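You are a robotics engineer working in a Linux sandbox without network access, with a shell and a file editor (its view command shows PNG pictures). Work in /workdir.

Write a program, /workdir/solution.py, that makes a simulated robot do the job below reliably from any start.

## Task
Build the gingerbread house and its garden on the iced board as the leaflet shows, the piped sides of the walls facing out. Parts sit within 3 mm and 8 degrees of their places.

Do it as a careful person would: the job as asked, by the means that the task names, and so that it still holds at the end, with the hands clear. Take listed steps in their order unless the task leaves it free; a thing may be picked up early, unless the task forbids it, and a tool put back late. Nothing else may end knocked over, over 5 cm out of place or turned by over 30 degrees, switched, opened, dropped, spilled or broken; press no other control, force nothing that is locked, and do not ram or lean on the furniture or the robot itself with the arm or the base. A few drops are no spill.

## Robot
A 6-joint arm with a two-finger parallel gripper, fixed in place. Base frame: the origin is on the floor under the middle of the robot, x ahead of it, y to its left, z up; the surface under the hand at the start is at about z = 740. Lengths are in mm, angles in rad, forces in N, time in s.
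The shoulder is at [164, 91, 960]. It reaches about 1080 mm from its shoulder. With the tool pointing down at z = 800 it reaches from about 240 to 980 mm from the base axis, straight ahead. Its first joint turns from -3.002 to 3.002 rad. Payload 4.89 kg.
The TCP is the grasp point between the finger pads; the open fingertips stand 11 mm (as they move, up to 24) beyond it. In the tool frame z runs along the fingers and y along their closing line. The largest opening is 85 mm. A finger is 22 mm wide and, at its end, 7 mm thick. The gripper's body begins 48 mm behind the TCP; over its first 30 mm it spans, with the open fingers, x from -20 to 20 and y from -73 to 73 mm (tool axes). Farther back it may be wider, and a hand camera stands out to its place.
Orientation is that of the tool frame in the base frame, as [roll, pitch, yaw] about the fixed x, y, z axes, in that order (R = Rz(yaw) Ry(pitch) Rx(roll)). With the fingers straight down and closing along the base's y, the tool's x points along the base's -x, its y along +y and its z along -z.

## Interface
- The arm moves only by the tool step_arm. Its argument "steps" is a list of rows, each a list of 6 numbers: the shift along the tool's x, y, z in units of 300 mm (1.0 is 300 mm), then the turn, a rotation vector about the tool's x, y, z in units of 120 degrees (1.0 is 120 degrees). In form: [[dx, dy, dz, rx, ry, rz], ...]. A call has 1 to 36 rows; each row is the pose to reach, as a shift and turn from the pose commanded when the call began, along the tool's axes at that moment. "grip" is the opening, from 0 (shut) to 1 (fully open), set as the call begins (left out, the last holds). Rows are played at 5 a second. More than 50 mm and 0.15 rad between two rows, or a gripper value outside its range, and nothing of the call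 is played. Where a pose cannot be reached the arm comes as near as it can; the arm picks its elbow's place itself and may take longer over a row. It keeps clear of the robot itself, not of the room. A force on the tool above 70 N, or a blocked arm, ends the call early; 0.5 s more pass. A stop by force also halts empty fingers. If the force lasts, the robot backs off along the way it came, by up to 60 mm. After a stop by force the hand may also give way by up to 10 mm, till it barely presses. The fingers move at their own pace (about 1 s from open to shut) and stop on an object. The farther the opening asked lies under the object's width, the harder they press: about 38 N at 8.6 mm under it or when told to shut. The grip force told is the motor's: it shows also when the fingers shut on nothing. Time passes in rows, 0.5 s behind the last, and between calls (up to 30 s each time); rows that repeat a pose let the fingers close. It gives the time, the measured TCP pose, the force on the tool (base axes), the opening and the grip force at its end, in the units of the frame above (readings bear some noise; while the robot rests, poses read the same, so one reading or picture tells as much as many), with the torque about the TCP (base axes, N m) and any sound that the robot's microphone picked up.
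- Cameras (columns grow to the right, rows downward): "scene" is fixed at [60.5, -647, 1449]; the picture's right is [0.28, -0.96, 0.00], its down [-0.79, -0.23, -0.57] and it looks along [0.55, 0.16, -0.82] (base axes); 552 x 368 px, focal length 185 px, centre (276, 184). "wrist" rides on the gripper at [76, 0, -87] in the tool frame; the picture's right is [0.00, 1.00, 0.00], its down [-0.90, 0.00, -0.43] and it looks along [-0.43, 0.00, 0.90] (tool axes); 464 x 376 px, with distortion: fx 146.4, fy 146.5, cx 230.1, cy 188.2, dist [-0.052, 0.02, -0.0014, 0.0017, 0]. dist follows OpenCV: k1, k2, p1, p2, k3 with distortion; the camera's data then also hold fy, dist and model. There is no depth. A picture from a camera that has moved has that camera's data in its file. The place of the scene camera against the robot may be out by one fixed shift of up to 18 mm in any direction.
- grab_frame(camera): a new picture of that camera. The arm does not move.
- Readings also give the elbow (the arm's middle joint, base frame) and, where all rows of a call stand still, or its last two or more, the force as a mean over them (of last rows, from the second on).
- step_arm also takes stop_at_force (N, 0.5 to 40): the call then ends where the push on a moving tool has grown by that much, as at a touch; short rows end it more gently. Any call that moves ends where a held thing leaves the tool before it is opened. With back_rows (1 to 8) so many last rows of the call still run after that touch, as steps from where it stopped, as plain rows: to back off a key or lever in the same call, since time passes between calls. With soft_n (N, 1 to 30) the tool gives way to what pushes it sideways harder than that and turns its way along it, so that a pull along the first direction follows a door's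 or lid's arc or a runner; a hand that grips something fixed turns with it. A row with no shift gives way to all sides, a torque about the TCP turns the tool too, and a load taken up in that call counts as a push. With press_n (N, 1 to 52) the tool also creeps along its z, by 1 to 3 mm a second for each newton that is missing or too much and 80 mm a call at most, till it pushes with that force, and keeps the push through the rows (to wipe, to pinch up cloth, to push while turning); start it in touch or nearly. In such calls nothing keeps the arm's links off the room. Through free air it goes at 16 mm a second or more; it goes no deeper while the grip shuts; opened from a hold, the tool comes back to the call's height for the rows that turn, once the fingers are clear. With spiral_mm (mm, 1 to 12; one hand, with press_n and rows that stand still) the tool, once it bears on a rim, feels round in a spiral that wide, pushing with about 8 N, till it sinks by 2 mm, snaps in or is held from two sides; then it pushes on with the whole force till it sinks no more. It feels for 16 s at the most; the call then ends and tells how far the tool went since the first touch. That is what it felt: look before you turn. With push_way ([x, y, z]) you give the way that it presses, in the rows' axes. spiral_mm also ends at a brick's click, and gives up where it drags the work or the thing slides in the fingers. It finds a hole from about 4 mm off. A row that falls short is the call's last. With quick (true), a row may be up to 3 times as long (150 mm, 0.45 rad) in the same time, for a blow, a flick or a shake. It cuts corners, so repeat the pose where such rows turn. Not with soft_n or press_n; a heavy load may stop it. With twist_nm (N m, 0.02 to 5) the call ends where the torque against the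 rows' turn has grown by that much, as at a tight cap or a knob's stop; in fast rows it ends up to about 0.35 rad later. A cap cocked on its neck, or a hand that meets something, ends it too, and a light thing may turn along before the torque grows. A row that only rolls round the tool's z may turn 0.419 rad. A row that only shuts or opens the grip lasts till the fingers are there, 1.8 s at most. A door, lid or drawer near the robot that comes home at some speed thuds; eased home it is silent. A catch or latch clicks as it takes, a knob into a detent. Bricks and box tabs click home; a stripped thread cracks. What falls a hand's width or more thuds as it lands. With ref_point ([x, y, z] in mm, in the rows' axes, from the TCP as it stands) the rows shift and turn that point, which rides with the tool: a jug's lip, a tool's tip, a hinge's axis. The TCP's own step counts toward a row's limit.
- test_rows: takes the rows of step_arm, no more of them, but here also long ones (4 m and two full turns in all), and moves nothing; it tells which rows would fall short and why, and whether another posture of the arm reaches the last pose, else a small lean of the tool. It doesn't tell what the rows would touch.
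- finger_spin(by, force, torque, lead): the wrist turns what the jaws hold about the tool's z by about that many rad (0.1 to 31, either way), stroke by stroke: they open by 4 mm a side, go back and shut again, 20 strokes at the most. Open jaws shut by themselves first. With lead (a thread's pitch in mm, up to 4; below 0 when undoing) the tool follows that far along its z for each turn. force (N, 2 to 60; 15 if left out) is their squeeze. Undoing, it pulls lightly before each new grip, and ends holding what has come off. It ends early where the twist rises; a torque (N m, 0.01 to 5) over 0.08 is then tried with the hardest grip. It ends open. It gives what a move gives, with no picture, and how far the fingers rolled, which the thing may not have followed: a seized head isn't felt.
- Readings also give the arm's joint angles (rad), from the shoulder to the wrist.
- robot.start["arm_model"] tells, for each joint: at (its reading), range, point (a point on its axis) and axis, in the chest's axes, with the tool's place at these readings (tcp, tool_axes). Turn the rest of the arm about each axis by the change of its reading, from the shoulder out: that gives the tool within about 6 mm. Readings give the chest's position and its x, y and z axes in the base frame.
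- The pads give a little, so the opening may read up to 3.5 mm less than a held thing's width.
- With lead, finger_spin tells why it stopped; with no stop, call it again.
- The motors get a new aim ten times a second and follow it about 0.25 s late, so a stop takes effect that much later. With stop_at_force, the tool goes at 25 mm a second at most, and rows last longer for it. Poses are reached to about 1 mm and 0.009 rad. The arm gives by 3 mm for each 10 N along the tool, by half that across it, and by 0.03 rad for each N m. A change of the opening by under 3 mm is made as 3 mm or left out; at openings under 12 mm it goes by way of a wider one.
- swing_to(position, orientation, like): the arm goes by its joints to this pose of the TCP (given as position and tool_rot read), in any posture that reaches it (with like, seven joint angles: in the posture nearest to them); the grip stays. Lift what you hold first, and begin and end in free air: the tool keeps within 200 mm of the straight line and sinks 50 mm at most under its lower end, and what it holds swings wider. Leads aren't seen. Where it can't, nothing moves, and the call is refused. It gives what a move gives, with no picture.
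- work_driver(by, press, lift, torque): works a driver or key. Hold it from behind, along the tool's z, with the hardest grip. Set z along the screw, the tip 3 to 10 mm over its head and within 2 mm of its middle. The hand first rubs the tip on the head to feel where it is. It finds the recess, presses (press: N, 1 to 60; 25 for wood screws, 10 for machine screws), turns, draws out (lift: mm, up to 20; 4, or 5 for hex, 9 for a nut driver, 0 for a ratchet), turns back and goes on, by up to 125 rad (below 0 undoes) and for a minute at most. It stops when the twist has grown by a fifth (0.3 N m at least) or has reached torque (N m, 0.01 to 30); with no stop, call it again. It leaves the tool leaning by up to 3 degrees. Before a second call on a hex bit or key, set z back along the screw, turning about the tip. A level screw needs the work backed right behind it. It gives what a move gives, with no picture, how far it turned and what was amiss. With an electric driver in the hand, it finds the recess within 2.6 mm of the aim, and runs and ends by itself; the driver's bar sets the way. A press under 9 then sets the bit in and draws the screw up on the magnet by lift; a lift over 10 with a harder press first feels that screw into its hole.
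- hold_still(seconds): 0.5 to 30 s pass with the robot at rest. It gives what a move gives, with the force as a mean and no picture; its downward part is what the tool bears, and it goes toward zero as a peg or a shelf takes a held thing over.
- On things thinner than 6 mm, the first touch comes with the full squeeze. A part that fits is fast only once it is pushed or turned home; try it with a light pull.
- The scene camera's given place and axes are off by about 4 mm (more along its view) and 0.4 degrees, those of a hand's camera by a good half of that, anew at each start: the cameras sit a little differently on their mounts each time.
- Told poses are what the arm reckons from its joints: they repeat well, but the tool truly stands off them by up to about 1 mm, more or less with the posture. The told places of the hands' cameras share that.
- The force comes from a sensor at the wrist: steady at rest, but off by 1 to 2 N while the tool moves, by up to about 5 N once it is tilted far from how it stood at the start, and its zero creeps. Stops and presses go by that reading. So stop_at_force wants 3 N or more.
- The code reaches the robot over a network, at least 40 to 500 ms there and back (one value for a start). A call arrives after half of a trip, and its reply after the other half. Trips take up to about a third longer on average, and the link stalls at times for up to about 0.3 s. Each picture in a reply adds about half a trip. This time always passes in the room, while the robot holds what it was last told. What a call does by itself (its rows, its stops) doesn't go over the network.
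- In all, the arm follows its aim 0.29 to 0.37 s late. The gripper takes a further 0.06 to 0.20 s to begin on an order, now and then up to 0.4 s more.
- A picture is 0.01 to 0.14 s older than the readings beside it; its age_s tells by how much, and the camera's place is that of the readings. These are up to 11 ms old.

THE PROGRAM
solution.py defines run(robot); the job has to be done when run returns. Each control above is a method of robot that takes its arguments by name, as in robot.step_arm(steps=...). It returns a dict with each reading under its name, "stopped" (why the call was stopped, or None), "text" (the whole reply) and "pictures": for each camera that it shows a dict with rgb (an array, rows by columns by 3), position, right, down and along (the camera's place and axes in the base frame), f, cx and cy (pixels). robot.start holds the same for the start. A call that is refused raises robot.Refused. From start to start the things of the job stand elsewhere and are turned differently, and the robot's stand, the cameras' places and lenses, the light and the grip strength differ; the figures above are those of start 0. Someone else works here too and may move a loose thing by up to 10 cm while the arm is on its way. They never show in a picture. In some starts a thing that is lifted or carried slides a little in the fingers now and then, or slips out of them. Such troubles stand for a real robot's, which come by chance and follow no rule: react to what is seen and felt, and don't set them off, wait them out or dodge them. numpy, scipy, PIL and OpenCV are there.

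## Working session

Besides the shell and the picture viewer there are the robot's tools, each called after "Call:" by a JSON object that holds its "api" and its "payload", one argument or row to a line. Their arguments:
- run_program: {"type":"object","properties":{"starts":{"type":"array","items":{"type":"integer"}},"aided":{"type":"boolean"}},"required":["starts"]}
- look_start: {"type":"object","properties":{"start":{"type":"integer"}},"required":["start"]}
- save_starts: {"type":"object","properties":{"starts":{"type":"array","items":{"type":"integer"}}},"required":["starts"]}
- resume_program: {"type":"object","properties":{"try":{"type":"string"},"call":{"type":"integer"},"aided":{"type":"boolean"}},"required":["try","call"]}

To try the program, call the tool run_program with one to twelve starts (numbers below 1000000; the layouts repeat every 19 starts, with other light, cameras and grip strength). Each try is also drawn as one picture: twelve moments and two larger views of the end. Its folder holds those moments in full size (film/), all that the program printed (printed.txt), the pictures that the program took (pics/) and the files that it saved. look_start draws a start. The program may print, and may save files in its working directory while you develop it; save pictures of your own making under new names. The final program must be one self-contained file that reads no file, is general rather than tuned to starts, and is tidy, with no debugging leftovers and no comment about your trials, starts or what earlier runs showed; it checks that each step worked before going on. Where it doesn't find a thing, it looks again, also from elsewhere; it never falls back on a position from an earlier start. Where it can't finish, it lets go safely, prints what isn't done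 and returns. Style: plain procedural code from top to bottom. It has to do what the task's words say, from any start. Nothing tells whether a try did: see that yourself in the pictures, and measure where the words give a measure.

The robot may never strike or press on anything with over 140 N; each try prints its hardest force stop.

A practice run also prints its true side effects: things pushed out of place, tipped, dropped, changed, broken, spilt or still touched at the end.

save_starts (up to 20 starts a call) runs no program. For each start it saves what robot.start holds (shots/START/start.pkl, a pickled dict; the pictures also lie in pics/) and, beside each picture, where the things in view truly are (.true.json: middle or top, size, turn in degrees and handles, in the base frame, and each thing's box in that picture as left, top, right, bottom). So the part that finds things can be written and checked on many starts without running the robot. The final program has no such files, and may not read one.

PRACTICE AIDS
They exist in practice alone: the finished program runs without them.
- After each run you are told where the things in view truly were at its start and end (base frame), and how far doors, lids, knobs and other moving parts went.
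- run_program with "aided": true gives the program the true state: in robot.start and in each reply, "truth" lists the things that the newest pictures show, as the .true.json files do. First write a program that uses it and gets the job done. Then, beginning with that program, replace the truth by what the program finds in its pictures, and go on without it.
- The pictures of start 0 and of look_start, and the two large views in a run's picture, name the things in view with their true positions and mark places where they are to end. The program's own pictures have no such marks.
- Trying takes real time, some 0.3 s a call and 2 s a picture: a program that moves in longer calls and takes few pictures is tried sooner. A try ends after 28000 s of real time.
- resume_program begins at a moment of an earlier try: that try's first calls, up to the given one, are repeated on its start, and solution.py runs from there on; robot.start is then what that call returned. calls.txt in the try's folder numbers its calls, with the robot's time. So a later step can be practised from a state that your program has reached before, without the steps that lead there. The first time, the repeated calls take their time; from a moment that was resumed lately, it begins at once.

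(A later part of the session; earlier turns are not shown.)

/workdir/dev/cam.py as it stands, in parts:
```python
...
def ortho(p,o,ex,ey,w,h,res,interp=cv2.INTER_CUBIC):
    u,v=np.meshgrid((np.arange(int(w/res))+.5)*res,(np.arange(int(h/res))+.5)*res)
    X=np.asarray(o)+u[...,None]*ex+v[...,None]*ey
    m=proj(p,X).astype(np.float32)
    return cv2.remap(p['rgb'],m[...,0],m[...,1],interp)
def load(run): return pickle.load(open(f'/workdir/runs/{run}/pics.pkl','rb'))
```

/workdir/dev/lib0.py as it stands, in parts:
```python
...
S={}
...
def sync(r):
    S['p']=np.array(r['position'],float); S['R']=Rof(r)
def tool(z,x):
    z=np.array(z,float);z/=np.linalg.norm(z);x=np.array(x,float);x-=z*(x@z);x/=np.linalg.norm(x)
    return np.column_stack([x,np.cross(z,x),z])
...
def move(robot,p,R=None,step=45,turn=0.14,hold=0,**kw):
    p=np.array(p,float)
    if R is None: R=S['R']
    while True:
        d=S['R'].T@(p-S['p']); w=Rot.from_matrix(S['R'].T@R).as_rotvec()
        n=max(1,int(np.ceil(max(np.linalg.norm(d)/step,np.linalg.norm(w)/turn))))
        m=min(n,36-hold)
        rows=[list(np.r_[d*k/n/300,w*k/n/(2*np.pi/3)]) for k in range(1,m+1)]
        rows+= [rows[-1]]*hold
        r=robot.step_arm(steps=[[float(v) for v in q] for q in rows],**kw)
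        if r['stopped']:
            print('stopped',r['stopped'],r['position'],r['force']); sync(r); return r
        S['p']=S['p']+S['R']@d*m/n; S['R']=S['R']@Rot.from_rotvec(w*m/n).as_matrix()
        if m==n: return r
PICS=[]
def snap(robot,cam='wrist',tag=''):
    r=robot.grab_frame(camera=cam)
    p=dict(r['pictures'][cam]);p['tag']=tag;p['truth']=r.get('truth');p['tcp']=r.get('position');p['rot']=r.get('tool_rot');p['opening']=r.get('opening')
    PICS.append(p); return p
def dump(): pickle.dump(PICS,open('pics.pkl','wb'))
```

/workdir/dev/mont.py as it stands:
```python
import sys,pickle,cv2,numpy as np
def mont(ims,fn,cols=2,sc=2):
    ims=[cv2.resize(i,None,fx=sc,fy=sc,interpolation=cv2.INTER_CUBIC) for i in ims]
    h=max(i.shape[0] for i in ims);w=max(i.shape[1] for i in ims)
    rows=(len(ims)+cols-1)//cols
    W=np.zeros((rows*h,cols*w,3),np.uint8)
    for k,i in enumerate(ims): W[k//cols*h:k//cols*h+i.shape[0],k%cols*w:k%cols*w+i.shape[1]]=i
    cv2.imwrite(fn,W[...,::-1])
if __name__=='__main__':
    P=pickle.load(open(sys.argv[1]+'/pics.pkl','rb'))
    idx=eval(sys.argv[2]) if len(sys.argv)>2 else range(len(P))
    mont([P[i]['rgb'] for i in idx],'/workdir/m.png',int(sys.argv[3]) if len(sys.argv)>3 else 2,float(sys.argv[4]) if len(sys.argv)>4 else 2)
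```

View /workdir/m2.png

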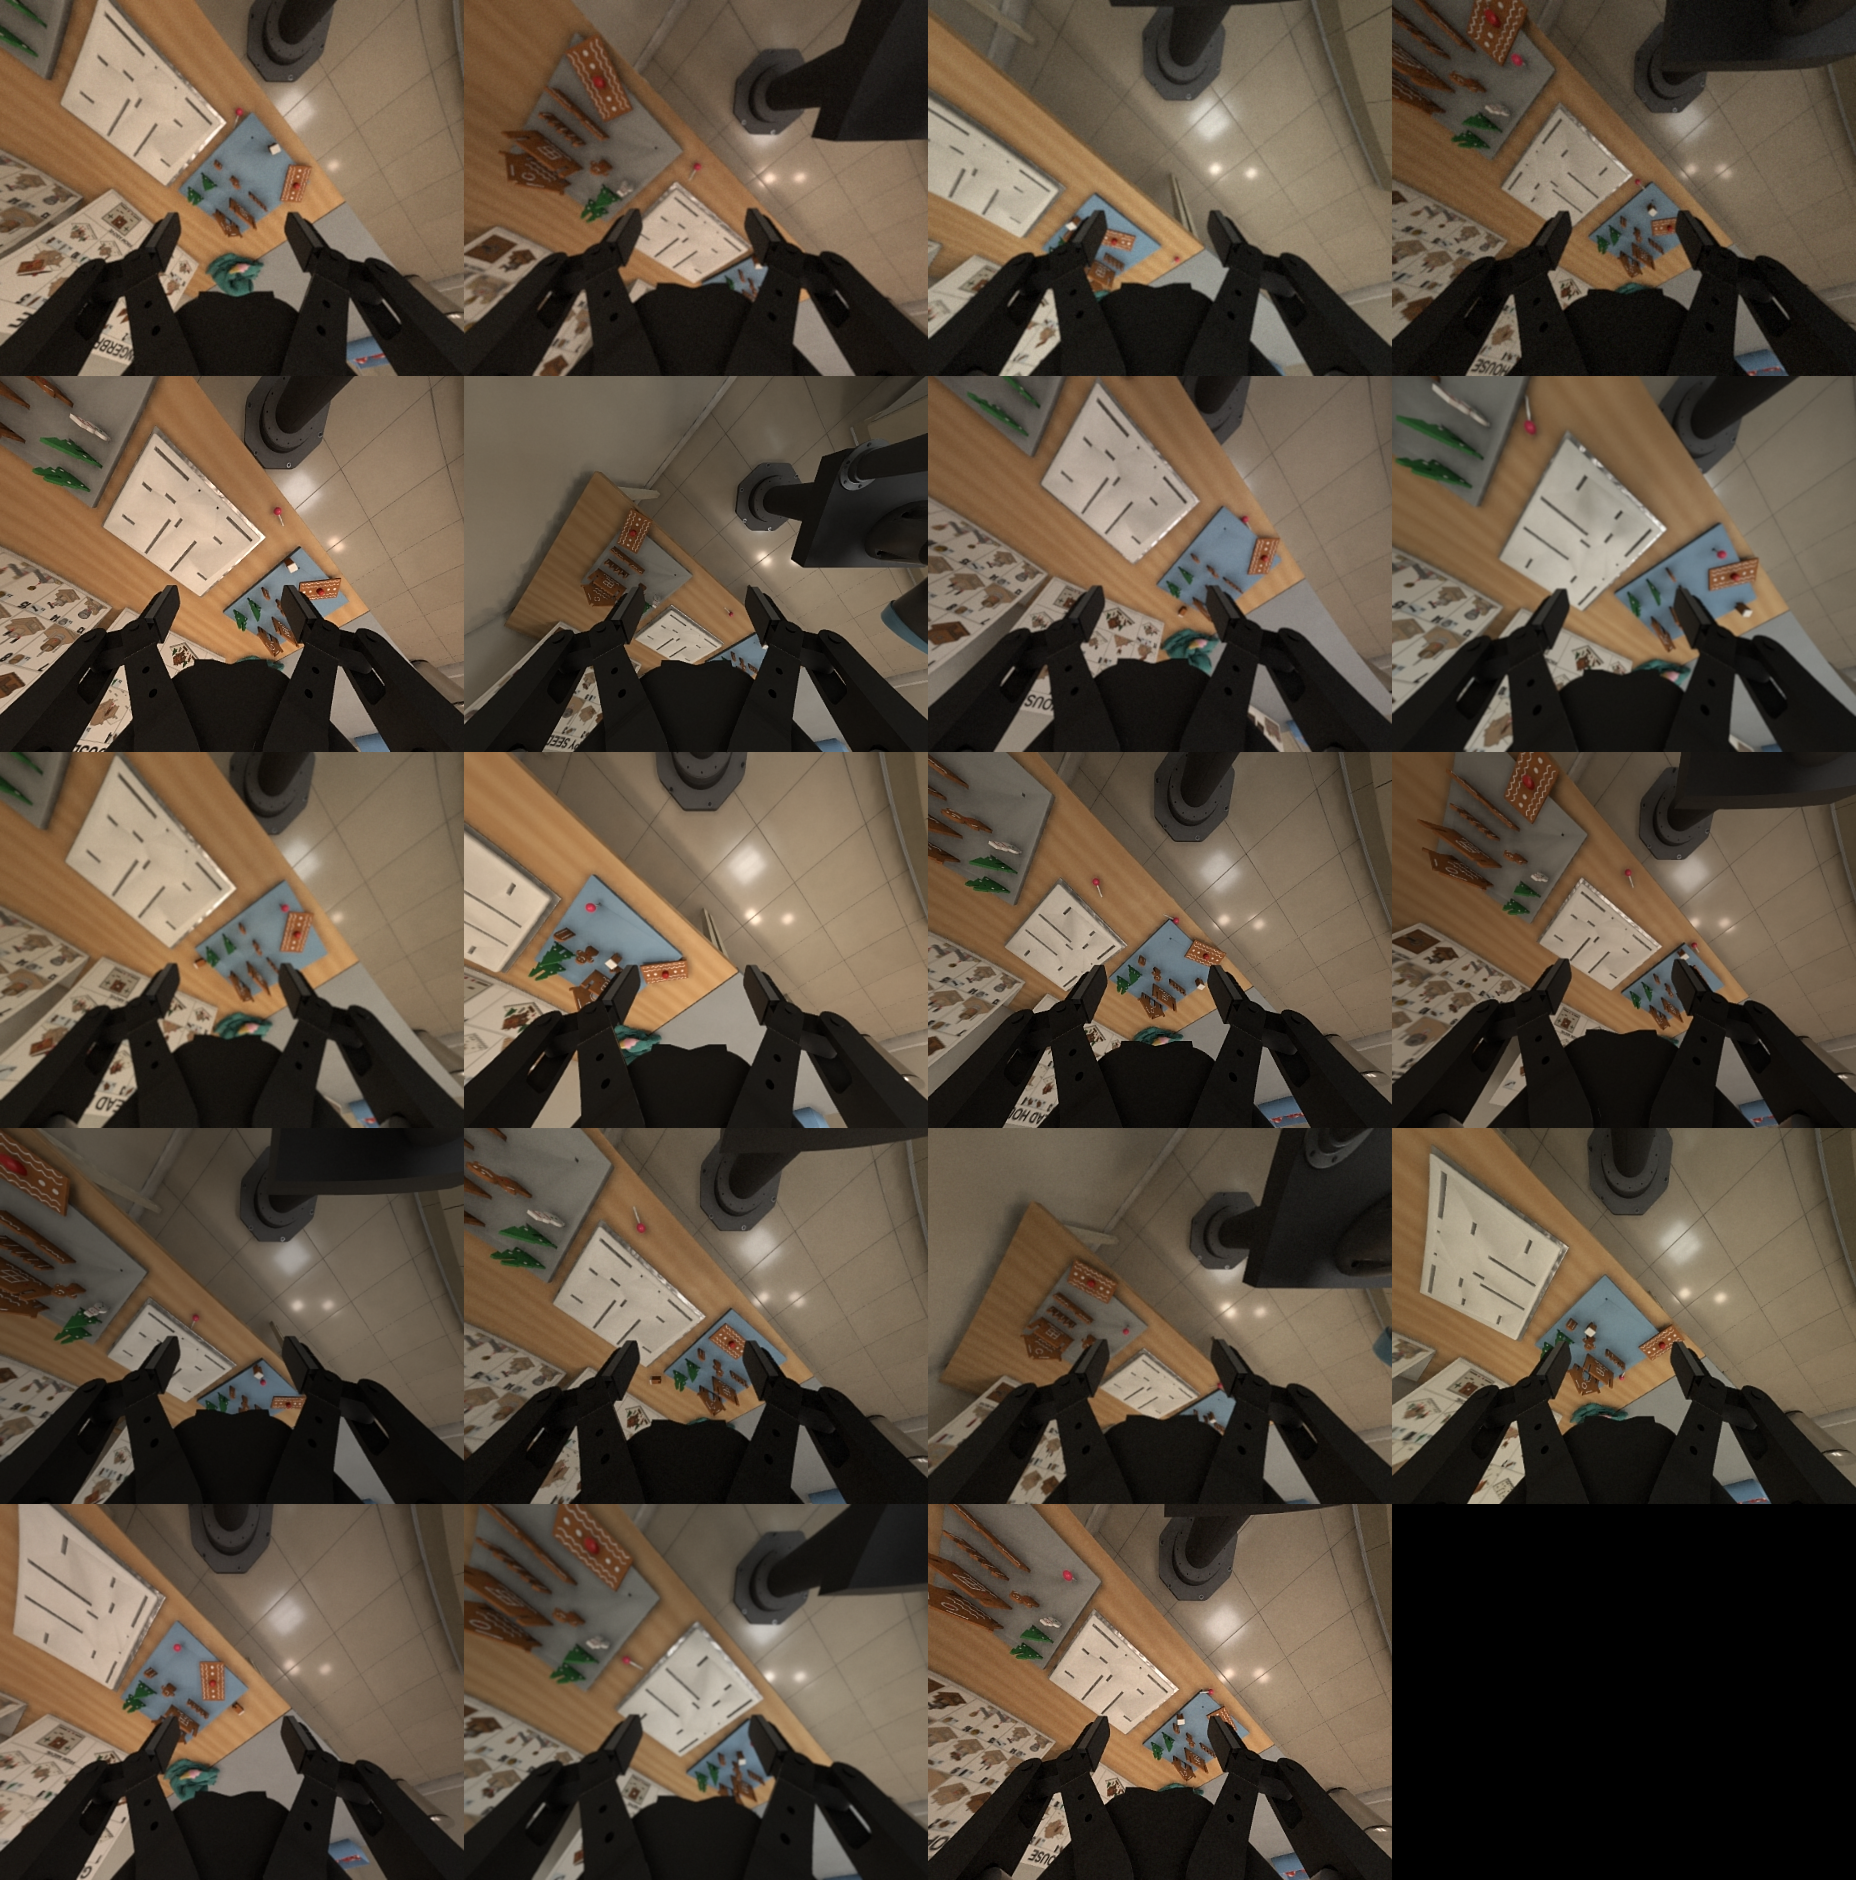

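```bash
cd /workdir
python3 - <<'E'
s=open('dev/lib0.py').read()
s=s.replace("""        if m==n: return r""","""        if np.linalg.norm(S['p']-r['position'])>4 and not kw.get('press_n'):
            print('short',S['p'].round(1),r['position']); sync(r); return r
        if m==n: return r""")
open('dev/lib0.py','w').write(s)
E
cat > dev/e3.py <<'E'
def look(robot,target,dist,az,tilt,tag='',off=18):
    # camera looks at target from azimuth az, tilt from vertical; target 'off' degrees from tool z
    h=np.array([np.cos(az),np.sin(az),0]);up=np.array([0,0,1.])
    cam=np.array(target)+dist*(h*np.sin(tilt)+up*np.cos(tilt))
    t=tilt-np.radians(off)
    R=tool(-h*np.sin(t)-up*np.cos(t),h)
    r=move(robot,cam-R@np.array([76,0,-87.]),R,hold=2)
    return snap(robot,tag=tag)
def run(robot):
    sync(robot.start)
    T=robot.start['truth']
    def get(n): return [np.array(t['centre']) for t in T if t['name']==n][0]
    b=get('iced board');b[2]=760
    d=np.radians
    u=np.array([1,-1,0])/2**.5; l=np.array([1,1,0])/2**.5
    look(robot,b,260,d(135),d(12),off=12)
    for a,c in [(-70,-60),(70,-60),(70,60),(-70,60)]:
        look(robot,b+l*a+u*c,140,d(135),d(5),off=5)
    A=get('doorway gable')-u*110-l*65;A[2]=754
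    move(robot,S['p']+[0,0,150])
    look(robot,A,280,d(135),d(12),off=12)
    look(robot,A+u*30,260,d(135),d(45))
    look(robot,A+u*30,260,d(45),d(40))
    look(robot,A+u*30,260,d(225),d(40))
    move(robot,S['p']+[0,0,100])
    B=get('window gable')-u*110+l*65;B[2]=754
    look(robot,B,280,d(135),d(12),off=12)
    look(robot,B+u*30,260,d(135),d(45))
    look(robot,B+u*30,260,d(45),d(40))
    dump()
E
cat dev/lib0.py dev/e3.py > solution.py
```

```text
(no output)
```

Call:
{"api": "run_program", "payload": {
  "starts": [18],
  "aided": true
}}

```text
start 18: the program ran to its end; ended at 35 s after 26 calls; force stops 0; side effects: none; picture: runs/005_start18/film.png
truly, at the start (base frame, mm): iced board middle [532.0, -368.0, 750.0], turned -135.0 degrees; biscuit door middle [685.0, -168.0, 769.0], turned -131.0 degrees; ridge biscuit middle [214.0, -561.0, 762.0], turned -135.0 degrees; biscuit chimney middle [645.0, -157.0, 771.0], turned 96.0 degrees; iced snowman middle [359.0, -487.0, 775.0], turned -135.0 degrees; biscuit wall middle [828.0, -88.0, 777.0], turned -131.0 degrees; doorway gable middle [870.0, -131.0, 789.0], turned -131.0 degrees; roof biscuit middle [673.0, -10.0, 764.0], turned 33.0 degrees; forked tree half middle [781.0, -233.0, 779.0], turned -131.0 degrees; pointed tree half middle [736.0, -193.0, 784.0], turned -131.0 degrees; gingerbread man middle [727.0, -119.0, 778.0], turned -131.0 degrees; biscuit fence middle [793.0, -44.0, 763.0], turned -131.0 degrees; pink lollipop middle [558.0, -80.0, 754.0], turned 179.0 degrees; biscuit wall middle [288.0, -635.0, 777.0], turned -135.0 degrees; window gable middle [334.0, -674.0, 789.0], turned -135.0 degrees; roof biscuit middle [114.0, -541.0, 764.0], turned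 -102.0 degrees
truly, at the end (base frame, mm): iced board middle [532.0, -368.0, 750.0], turned -135.0 degrees; ridge biscuit middle [214.0, -561.0, 762.0], turned -135.0 degrees; iced snowman middle [359.0, -487.0, 775.0], turned -135.0 degrees; biscuit wall middle [828.0, -88.0, 777.0], turned -131.0 degrees; doorway gable middle [870.0, -131.0, 789.0], turned -131.0 degrees; biscuit wall middle [288.0, -635.0, 777.0], turned -135.0 degrees; window gable middle [334.0, -674.0, 789.0], turned -135.0 degrees; roof biscuit middle [114.0, -541.0, 764.0], turned -102.0 degrees; forked tree half middle [430.0, -579.0, 779.0], turned -135.0 degrees; pointed tree half middle [387.0, -536.0, 784.0], turned -135.0 degrees; gingerbread man middle [313.0, -533.0, 778.0], turned -135.0 degrees; biscuit fence middle [242.0, -603.0, 763.0], turned -135.0 degrees; pink lollipop middle [271.0, -419.0, 769.0], turned -135.0 degrees; grey biscuit rack middle [288.0, -557.0, 747.0], turned -135.0 degrees
short [ 722.2 -165.7  901. ] [782.8, -105.1, 901.2]
```

```bash
cd /workdir; python3 - <<'E'
import sys;sys.path.insert(0,'dev')
from cam import *
from mont import mont
P=load('005_start18')
mont([p['rgb'][:260] for p in P[:6]],'m.png',2,2)
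mont([p['rgb'][:260] for p in P[6:]],'m1.png',2,2)
seen={}
for p in P:
    for t in p['truth']: seen[(t['name'],tuple(t['centre']))]=t
for t in seen.values(): print(t)
E
```

```text
{'name': 'iced board', 'centre': [532.0, -368.0, 750.0], 'size': [320.0, 260.0, 20.0], 'yaw': -135.0, 'tilt': 0, 'foot_top_z': [740.0, 760.0]}
{'name': 'biscuit door', 'centre': [685.0, -168.0, 769.0], 'size': [24.0, 6.0, 50.0], 'yaw': -131.0, 'tilt': 0, 'foot_top_z': [744.0, 794.0]}
{'name': 'ridge biscuit', 'centre': [214.0, -561.0, 762.0], 'size': [116.0, 6.0, 37.0], 'yaw': -135.0, 'tilt': 0, 'foot_top_z': [744.0, 781.0]}
{'name': 'biscuit chimney', 'centre': [645.0, -157.0, 771.0], 'size': [22.0, 20.0, 35.0], 'yaw': 96.0, 'tilt': 0, 'foot_top_z': [754.0, 789.0]}
{'name': 'iced snowman', 'centre': [359.0, -487.0, 775.0], 'size': [29.0, 6.0, 63.0], 'yaw': -135.0, 'tilt': 0, 'foot_top_z': [744.0, 807.0]}
{'name': 'biscuit wall', 'centre': [828.0, -88.0, 777.0], 'size': [112.0, 6.0, 66.0], 'yaw': -131.0, 'tilt': 0, 'foot_top_z': [744.0, 810.0]}
{'name': 'doorway gable', 'centre': [870.0, -131.0, 789.0], 'size': [132.0, 6.0, 90.0], 'yaw': -131.0, 'tilt': 0, 'foot_top_z': [744.0, 834.0]}
{'name': 'roof biscuit', 'centre': [673.0, -10.0, 764.0], 'size': [116.0, 66.0, 21.0], 'yaw': 33.0, 'tilt': 0, 'foot_top_z': [754.0, 775.0]}
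{'name': 'forked tree half', 'centre': [781.0, -233.0, 779.0], 'size': [60.0, 6.0, 70.0], 'yaw': -131.0, 'tilt': 0, 'foot_top_z': [744.0, 814.0]}
{'name': 'pointed tree half', 'centre': [736.0, -193.0, 784.0], 'size': [60.0, 6.0, 80.0], 'yaw': -131.0, 'tilt': 0, 'foot_top_z': [744.0, 824.0]}
{'name': 'gingerbread man', 'centre': [727.0, -119.0, 778.0], 'size': [42.0, 6.0, 68.0], 'yaw': -131.0, 'tilt': 0, 'foot_top_z': [744.0, 811.0]}
{'name': 'biscuit fence', 'centre': [793.0, -44.0, 763.0], 'size': [80.0, 6.0, 38.0], 'yaw': -131.0, 'tilt': 0, 'foot_top_z': [744.0, 782.0]}
{'name': 'pink lollipop', 'centre': [558.0, -80.0, 754.0], 'size': [18.0, 18.0, 50.0], 'yaw': 179.0, 'tilt': 111, 'foot_top_z': [736.0, 773.0]}
{'name': 'biscuit wall', 'centre': [288.0, -635.0, 777.0], 'size': [112.0, 6.0, 66.0], 'yaw': -135.0, 'tilt': 0, 'foot_top_z': [744.0, 810.0]}
{'name': 'window gable', 'centre': [334.0, -674.0, 789.0], 'size': [132.0, 6.0, 90.0], 'yaw': -135.0, 'tilt': 0, 'foot_top_z': [744.0, 834.0]}
{'name': 'roof biscuit', 'centre': [114.0, -541.0, 764.0], 'size': [116.0, 66.0, 21.0], 'yaw': -102.0, 'tilt': 0, 'foot_top_z': [754.0, 775.0]}
```

View /workdir/m.png

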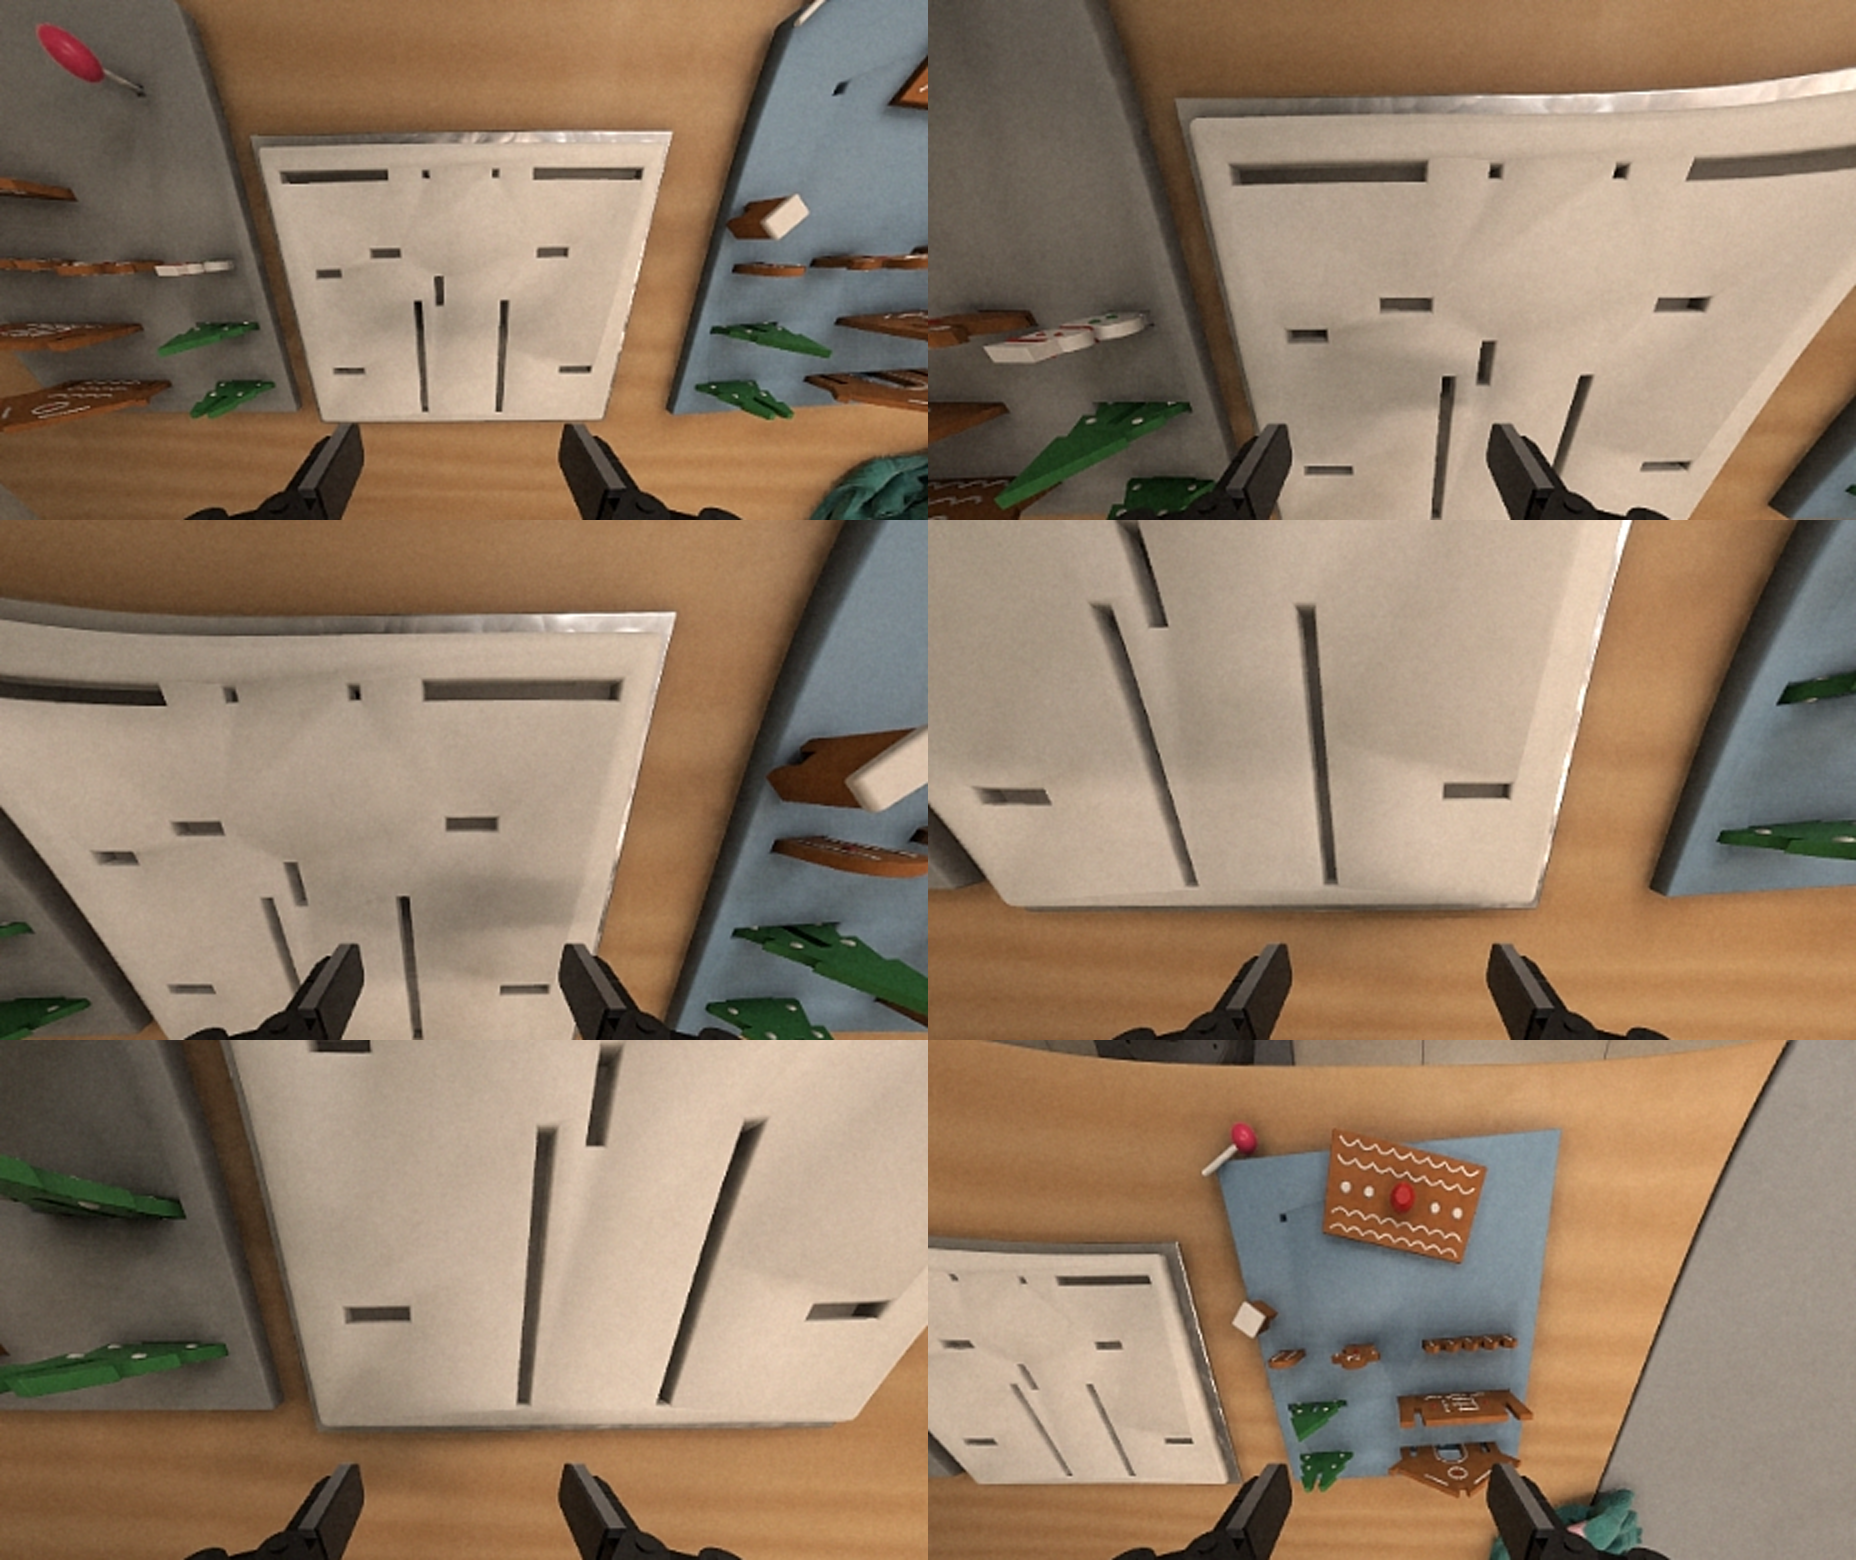

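View /workdir/m1.png

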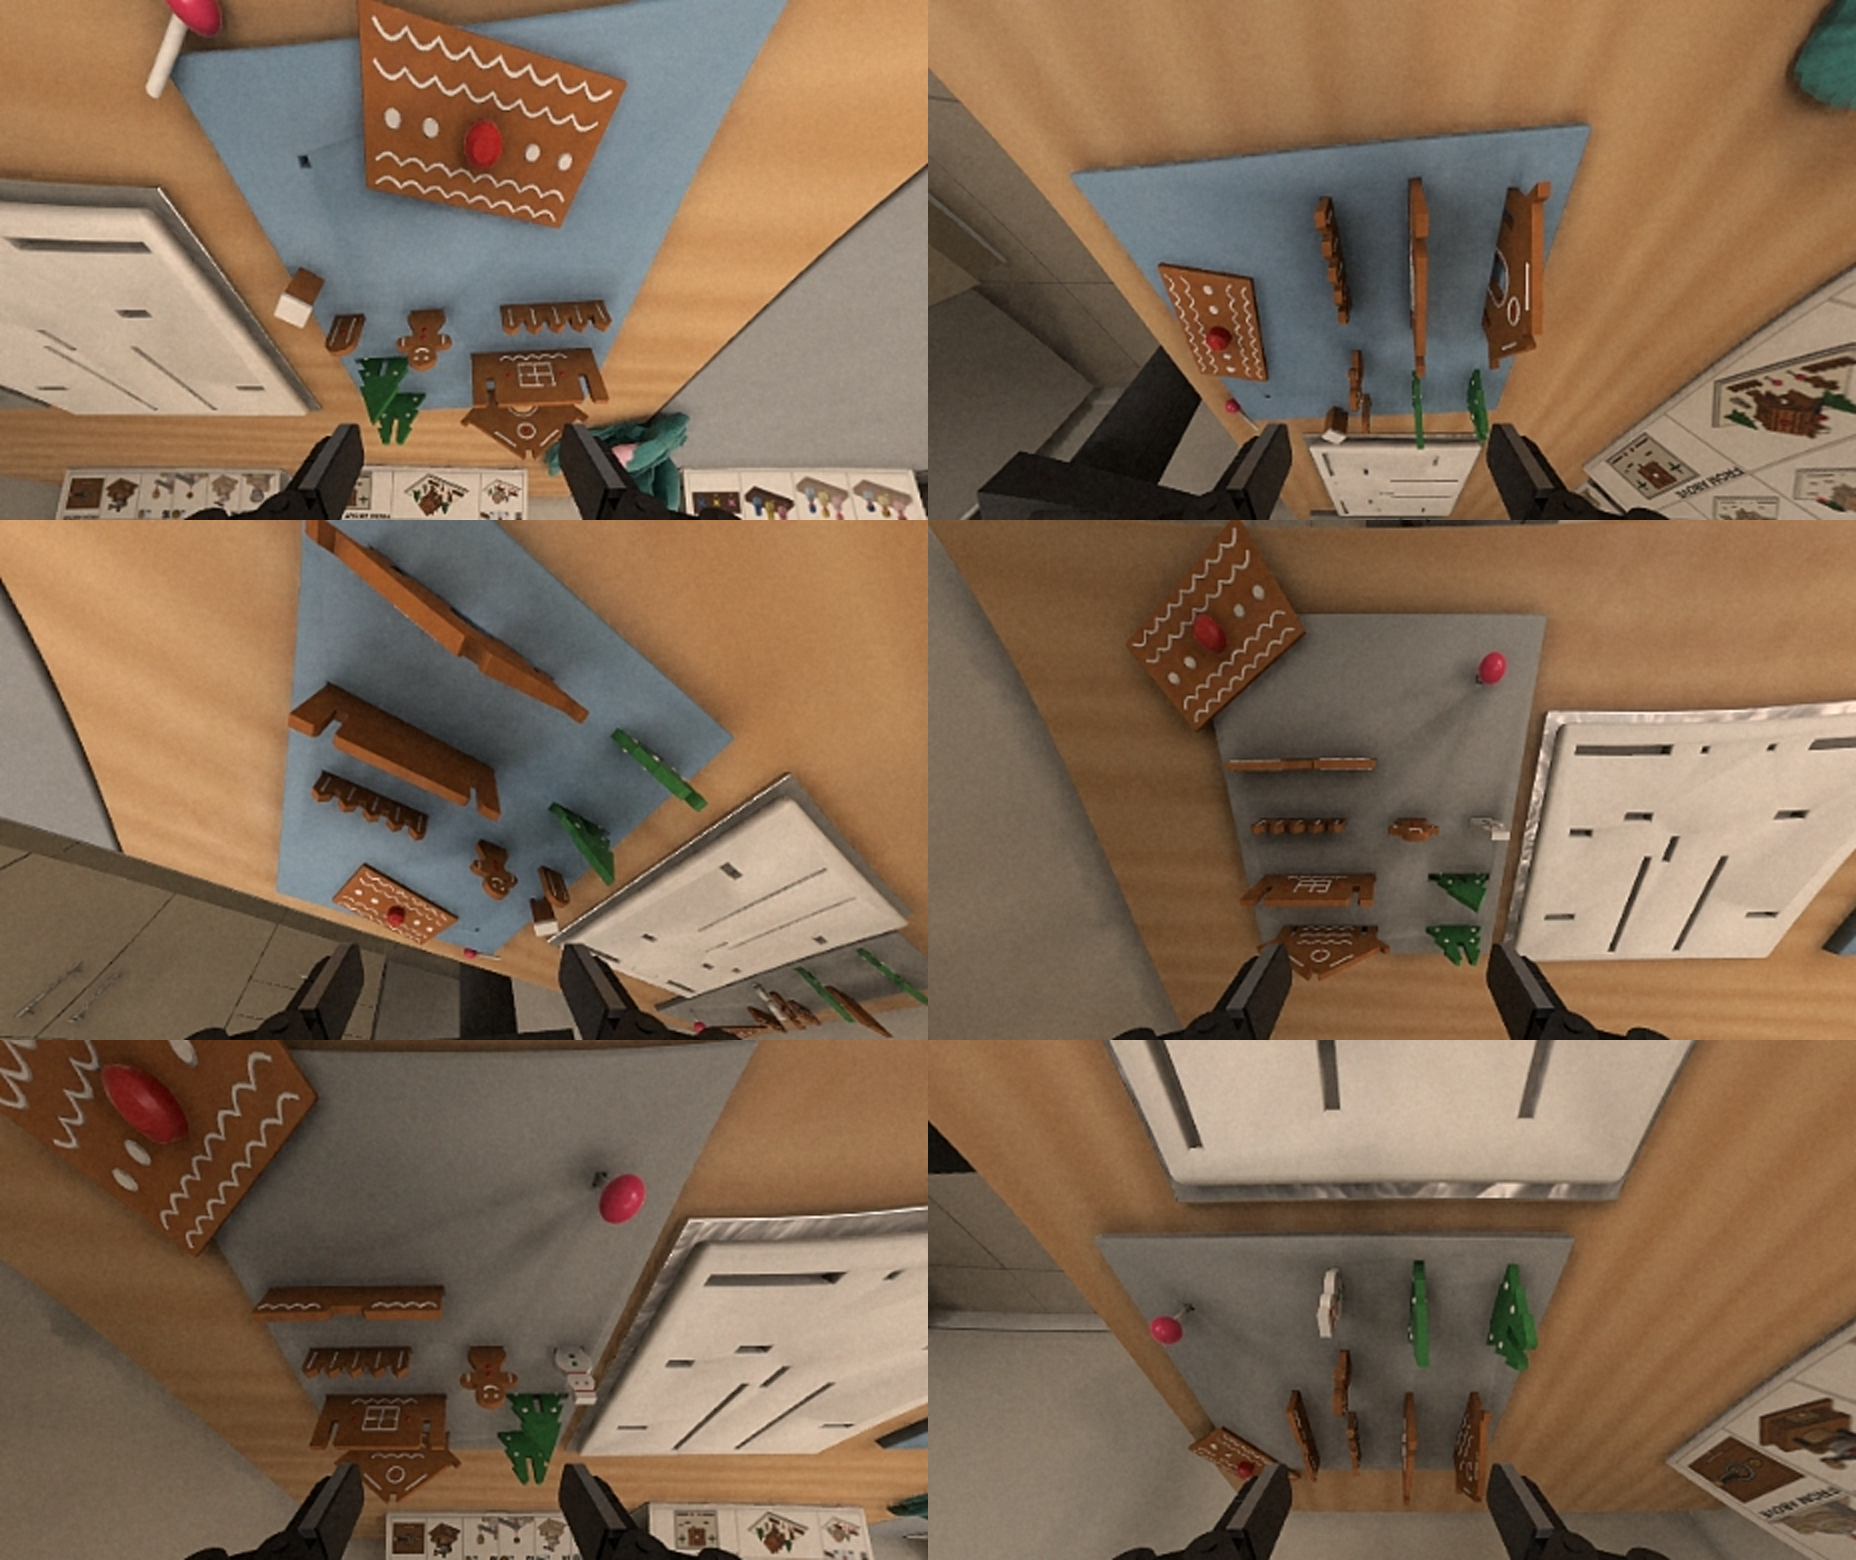

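```bash
cd /workdir; cat > t5.py <<'E'
import sys;sys.path.insert(0,'dev')
from cam import *
from mont import mont
P=load('005_start18')
a=np.radians(-135);ex=np.array([np.cos(a),np.sin(a),0]);ey=np.array([-np.sin(a),np.cos(a),0]);c=np.array([532,-368,760.])
ims=[]
for p in P[1:5]:
    im=ortho(p,c-ex*170+ey*140,ex,-ey,340,280,0.4).copy()
    for x in range(-160,161,20):
        cv2.line(im,(int((x+170)/.4),0),(int((x+170)/.4),10),(255,0,0));cv2.putText(im,str(x),(int((x+170)/.4)-12,22),0,.35,(255,0,0))
    for y in range(-120,121,20):
        cv2.line(im,(0,int((140-y)/.4)),(10,int((140-y)/.4)),(255,0,0));cv2.putText(im,str(y),(12,int((140-y)/.4)+4),0,.35,(255,0,0))
    ims.append(im)
mont(ims,'m.png',2,1)
E
python3 t5.py
```

```text
(no output)
```

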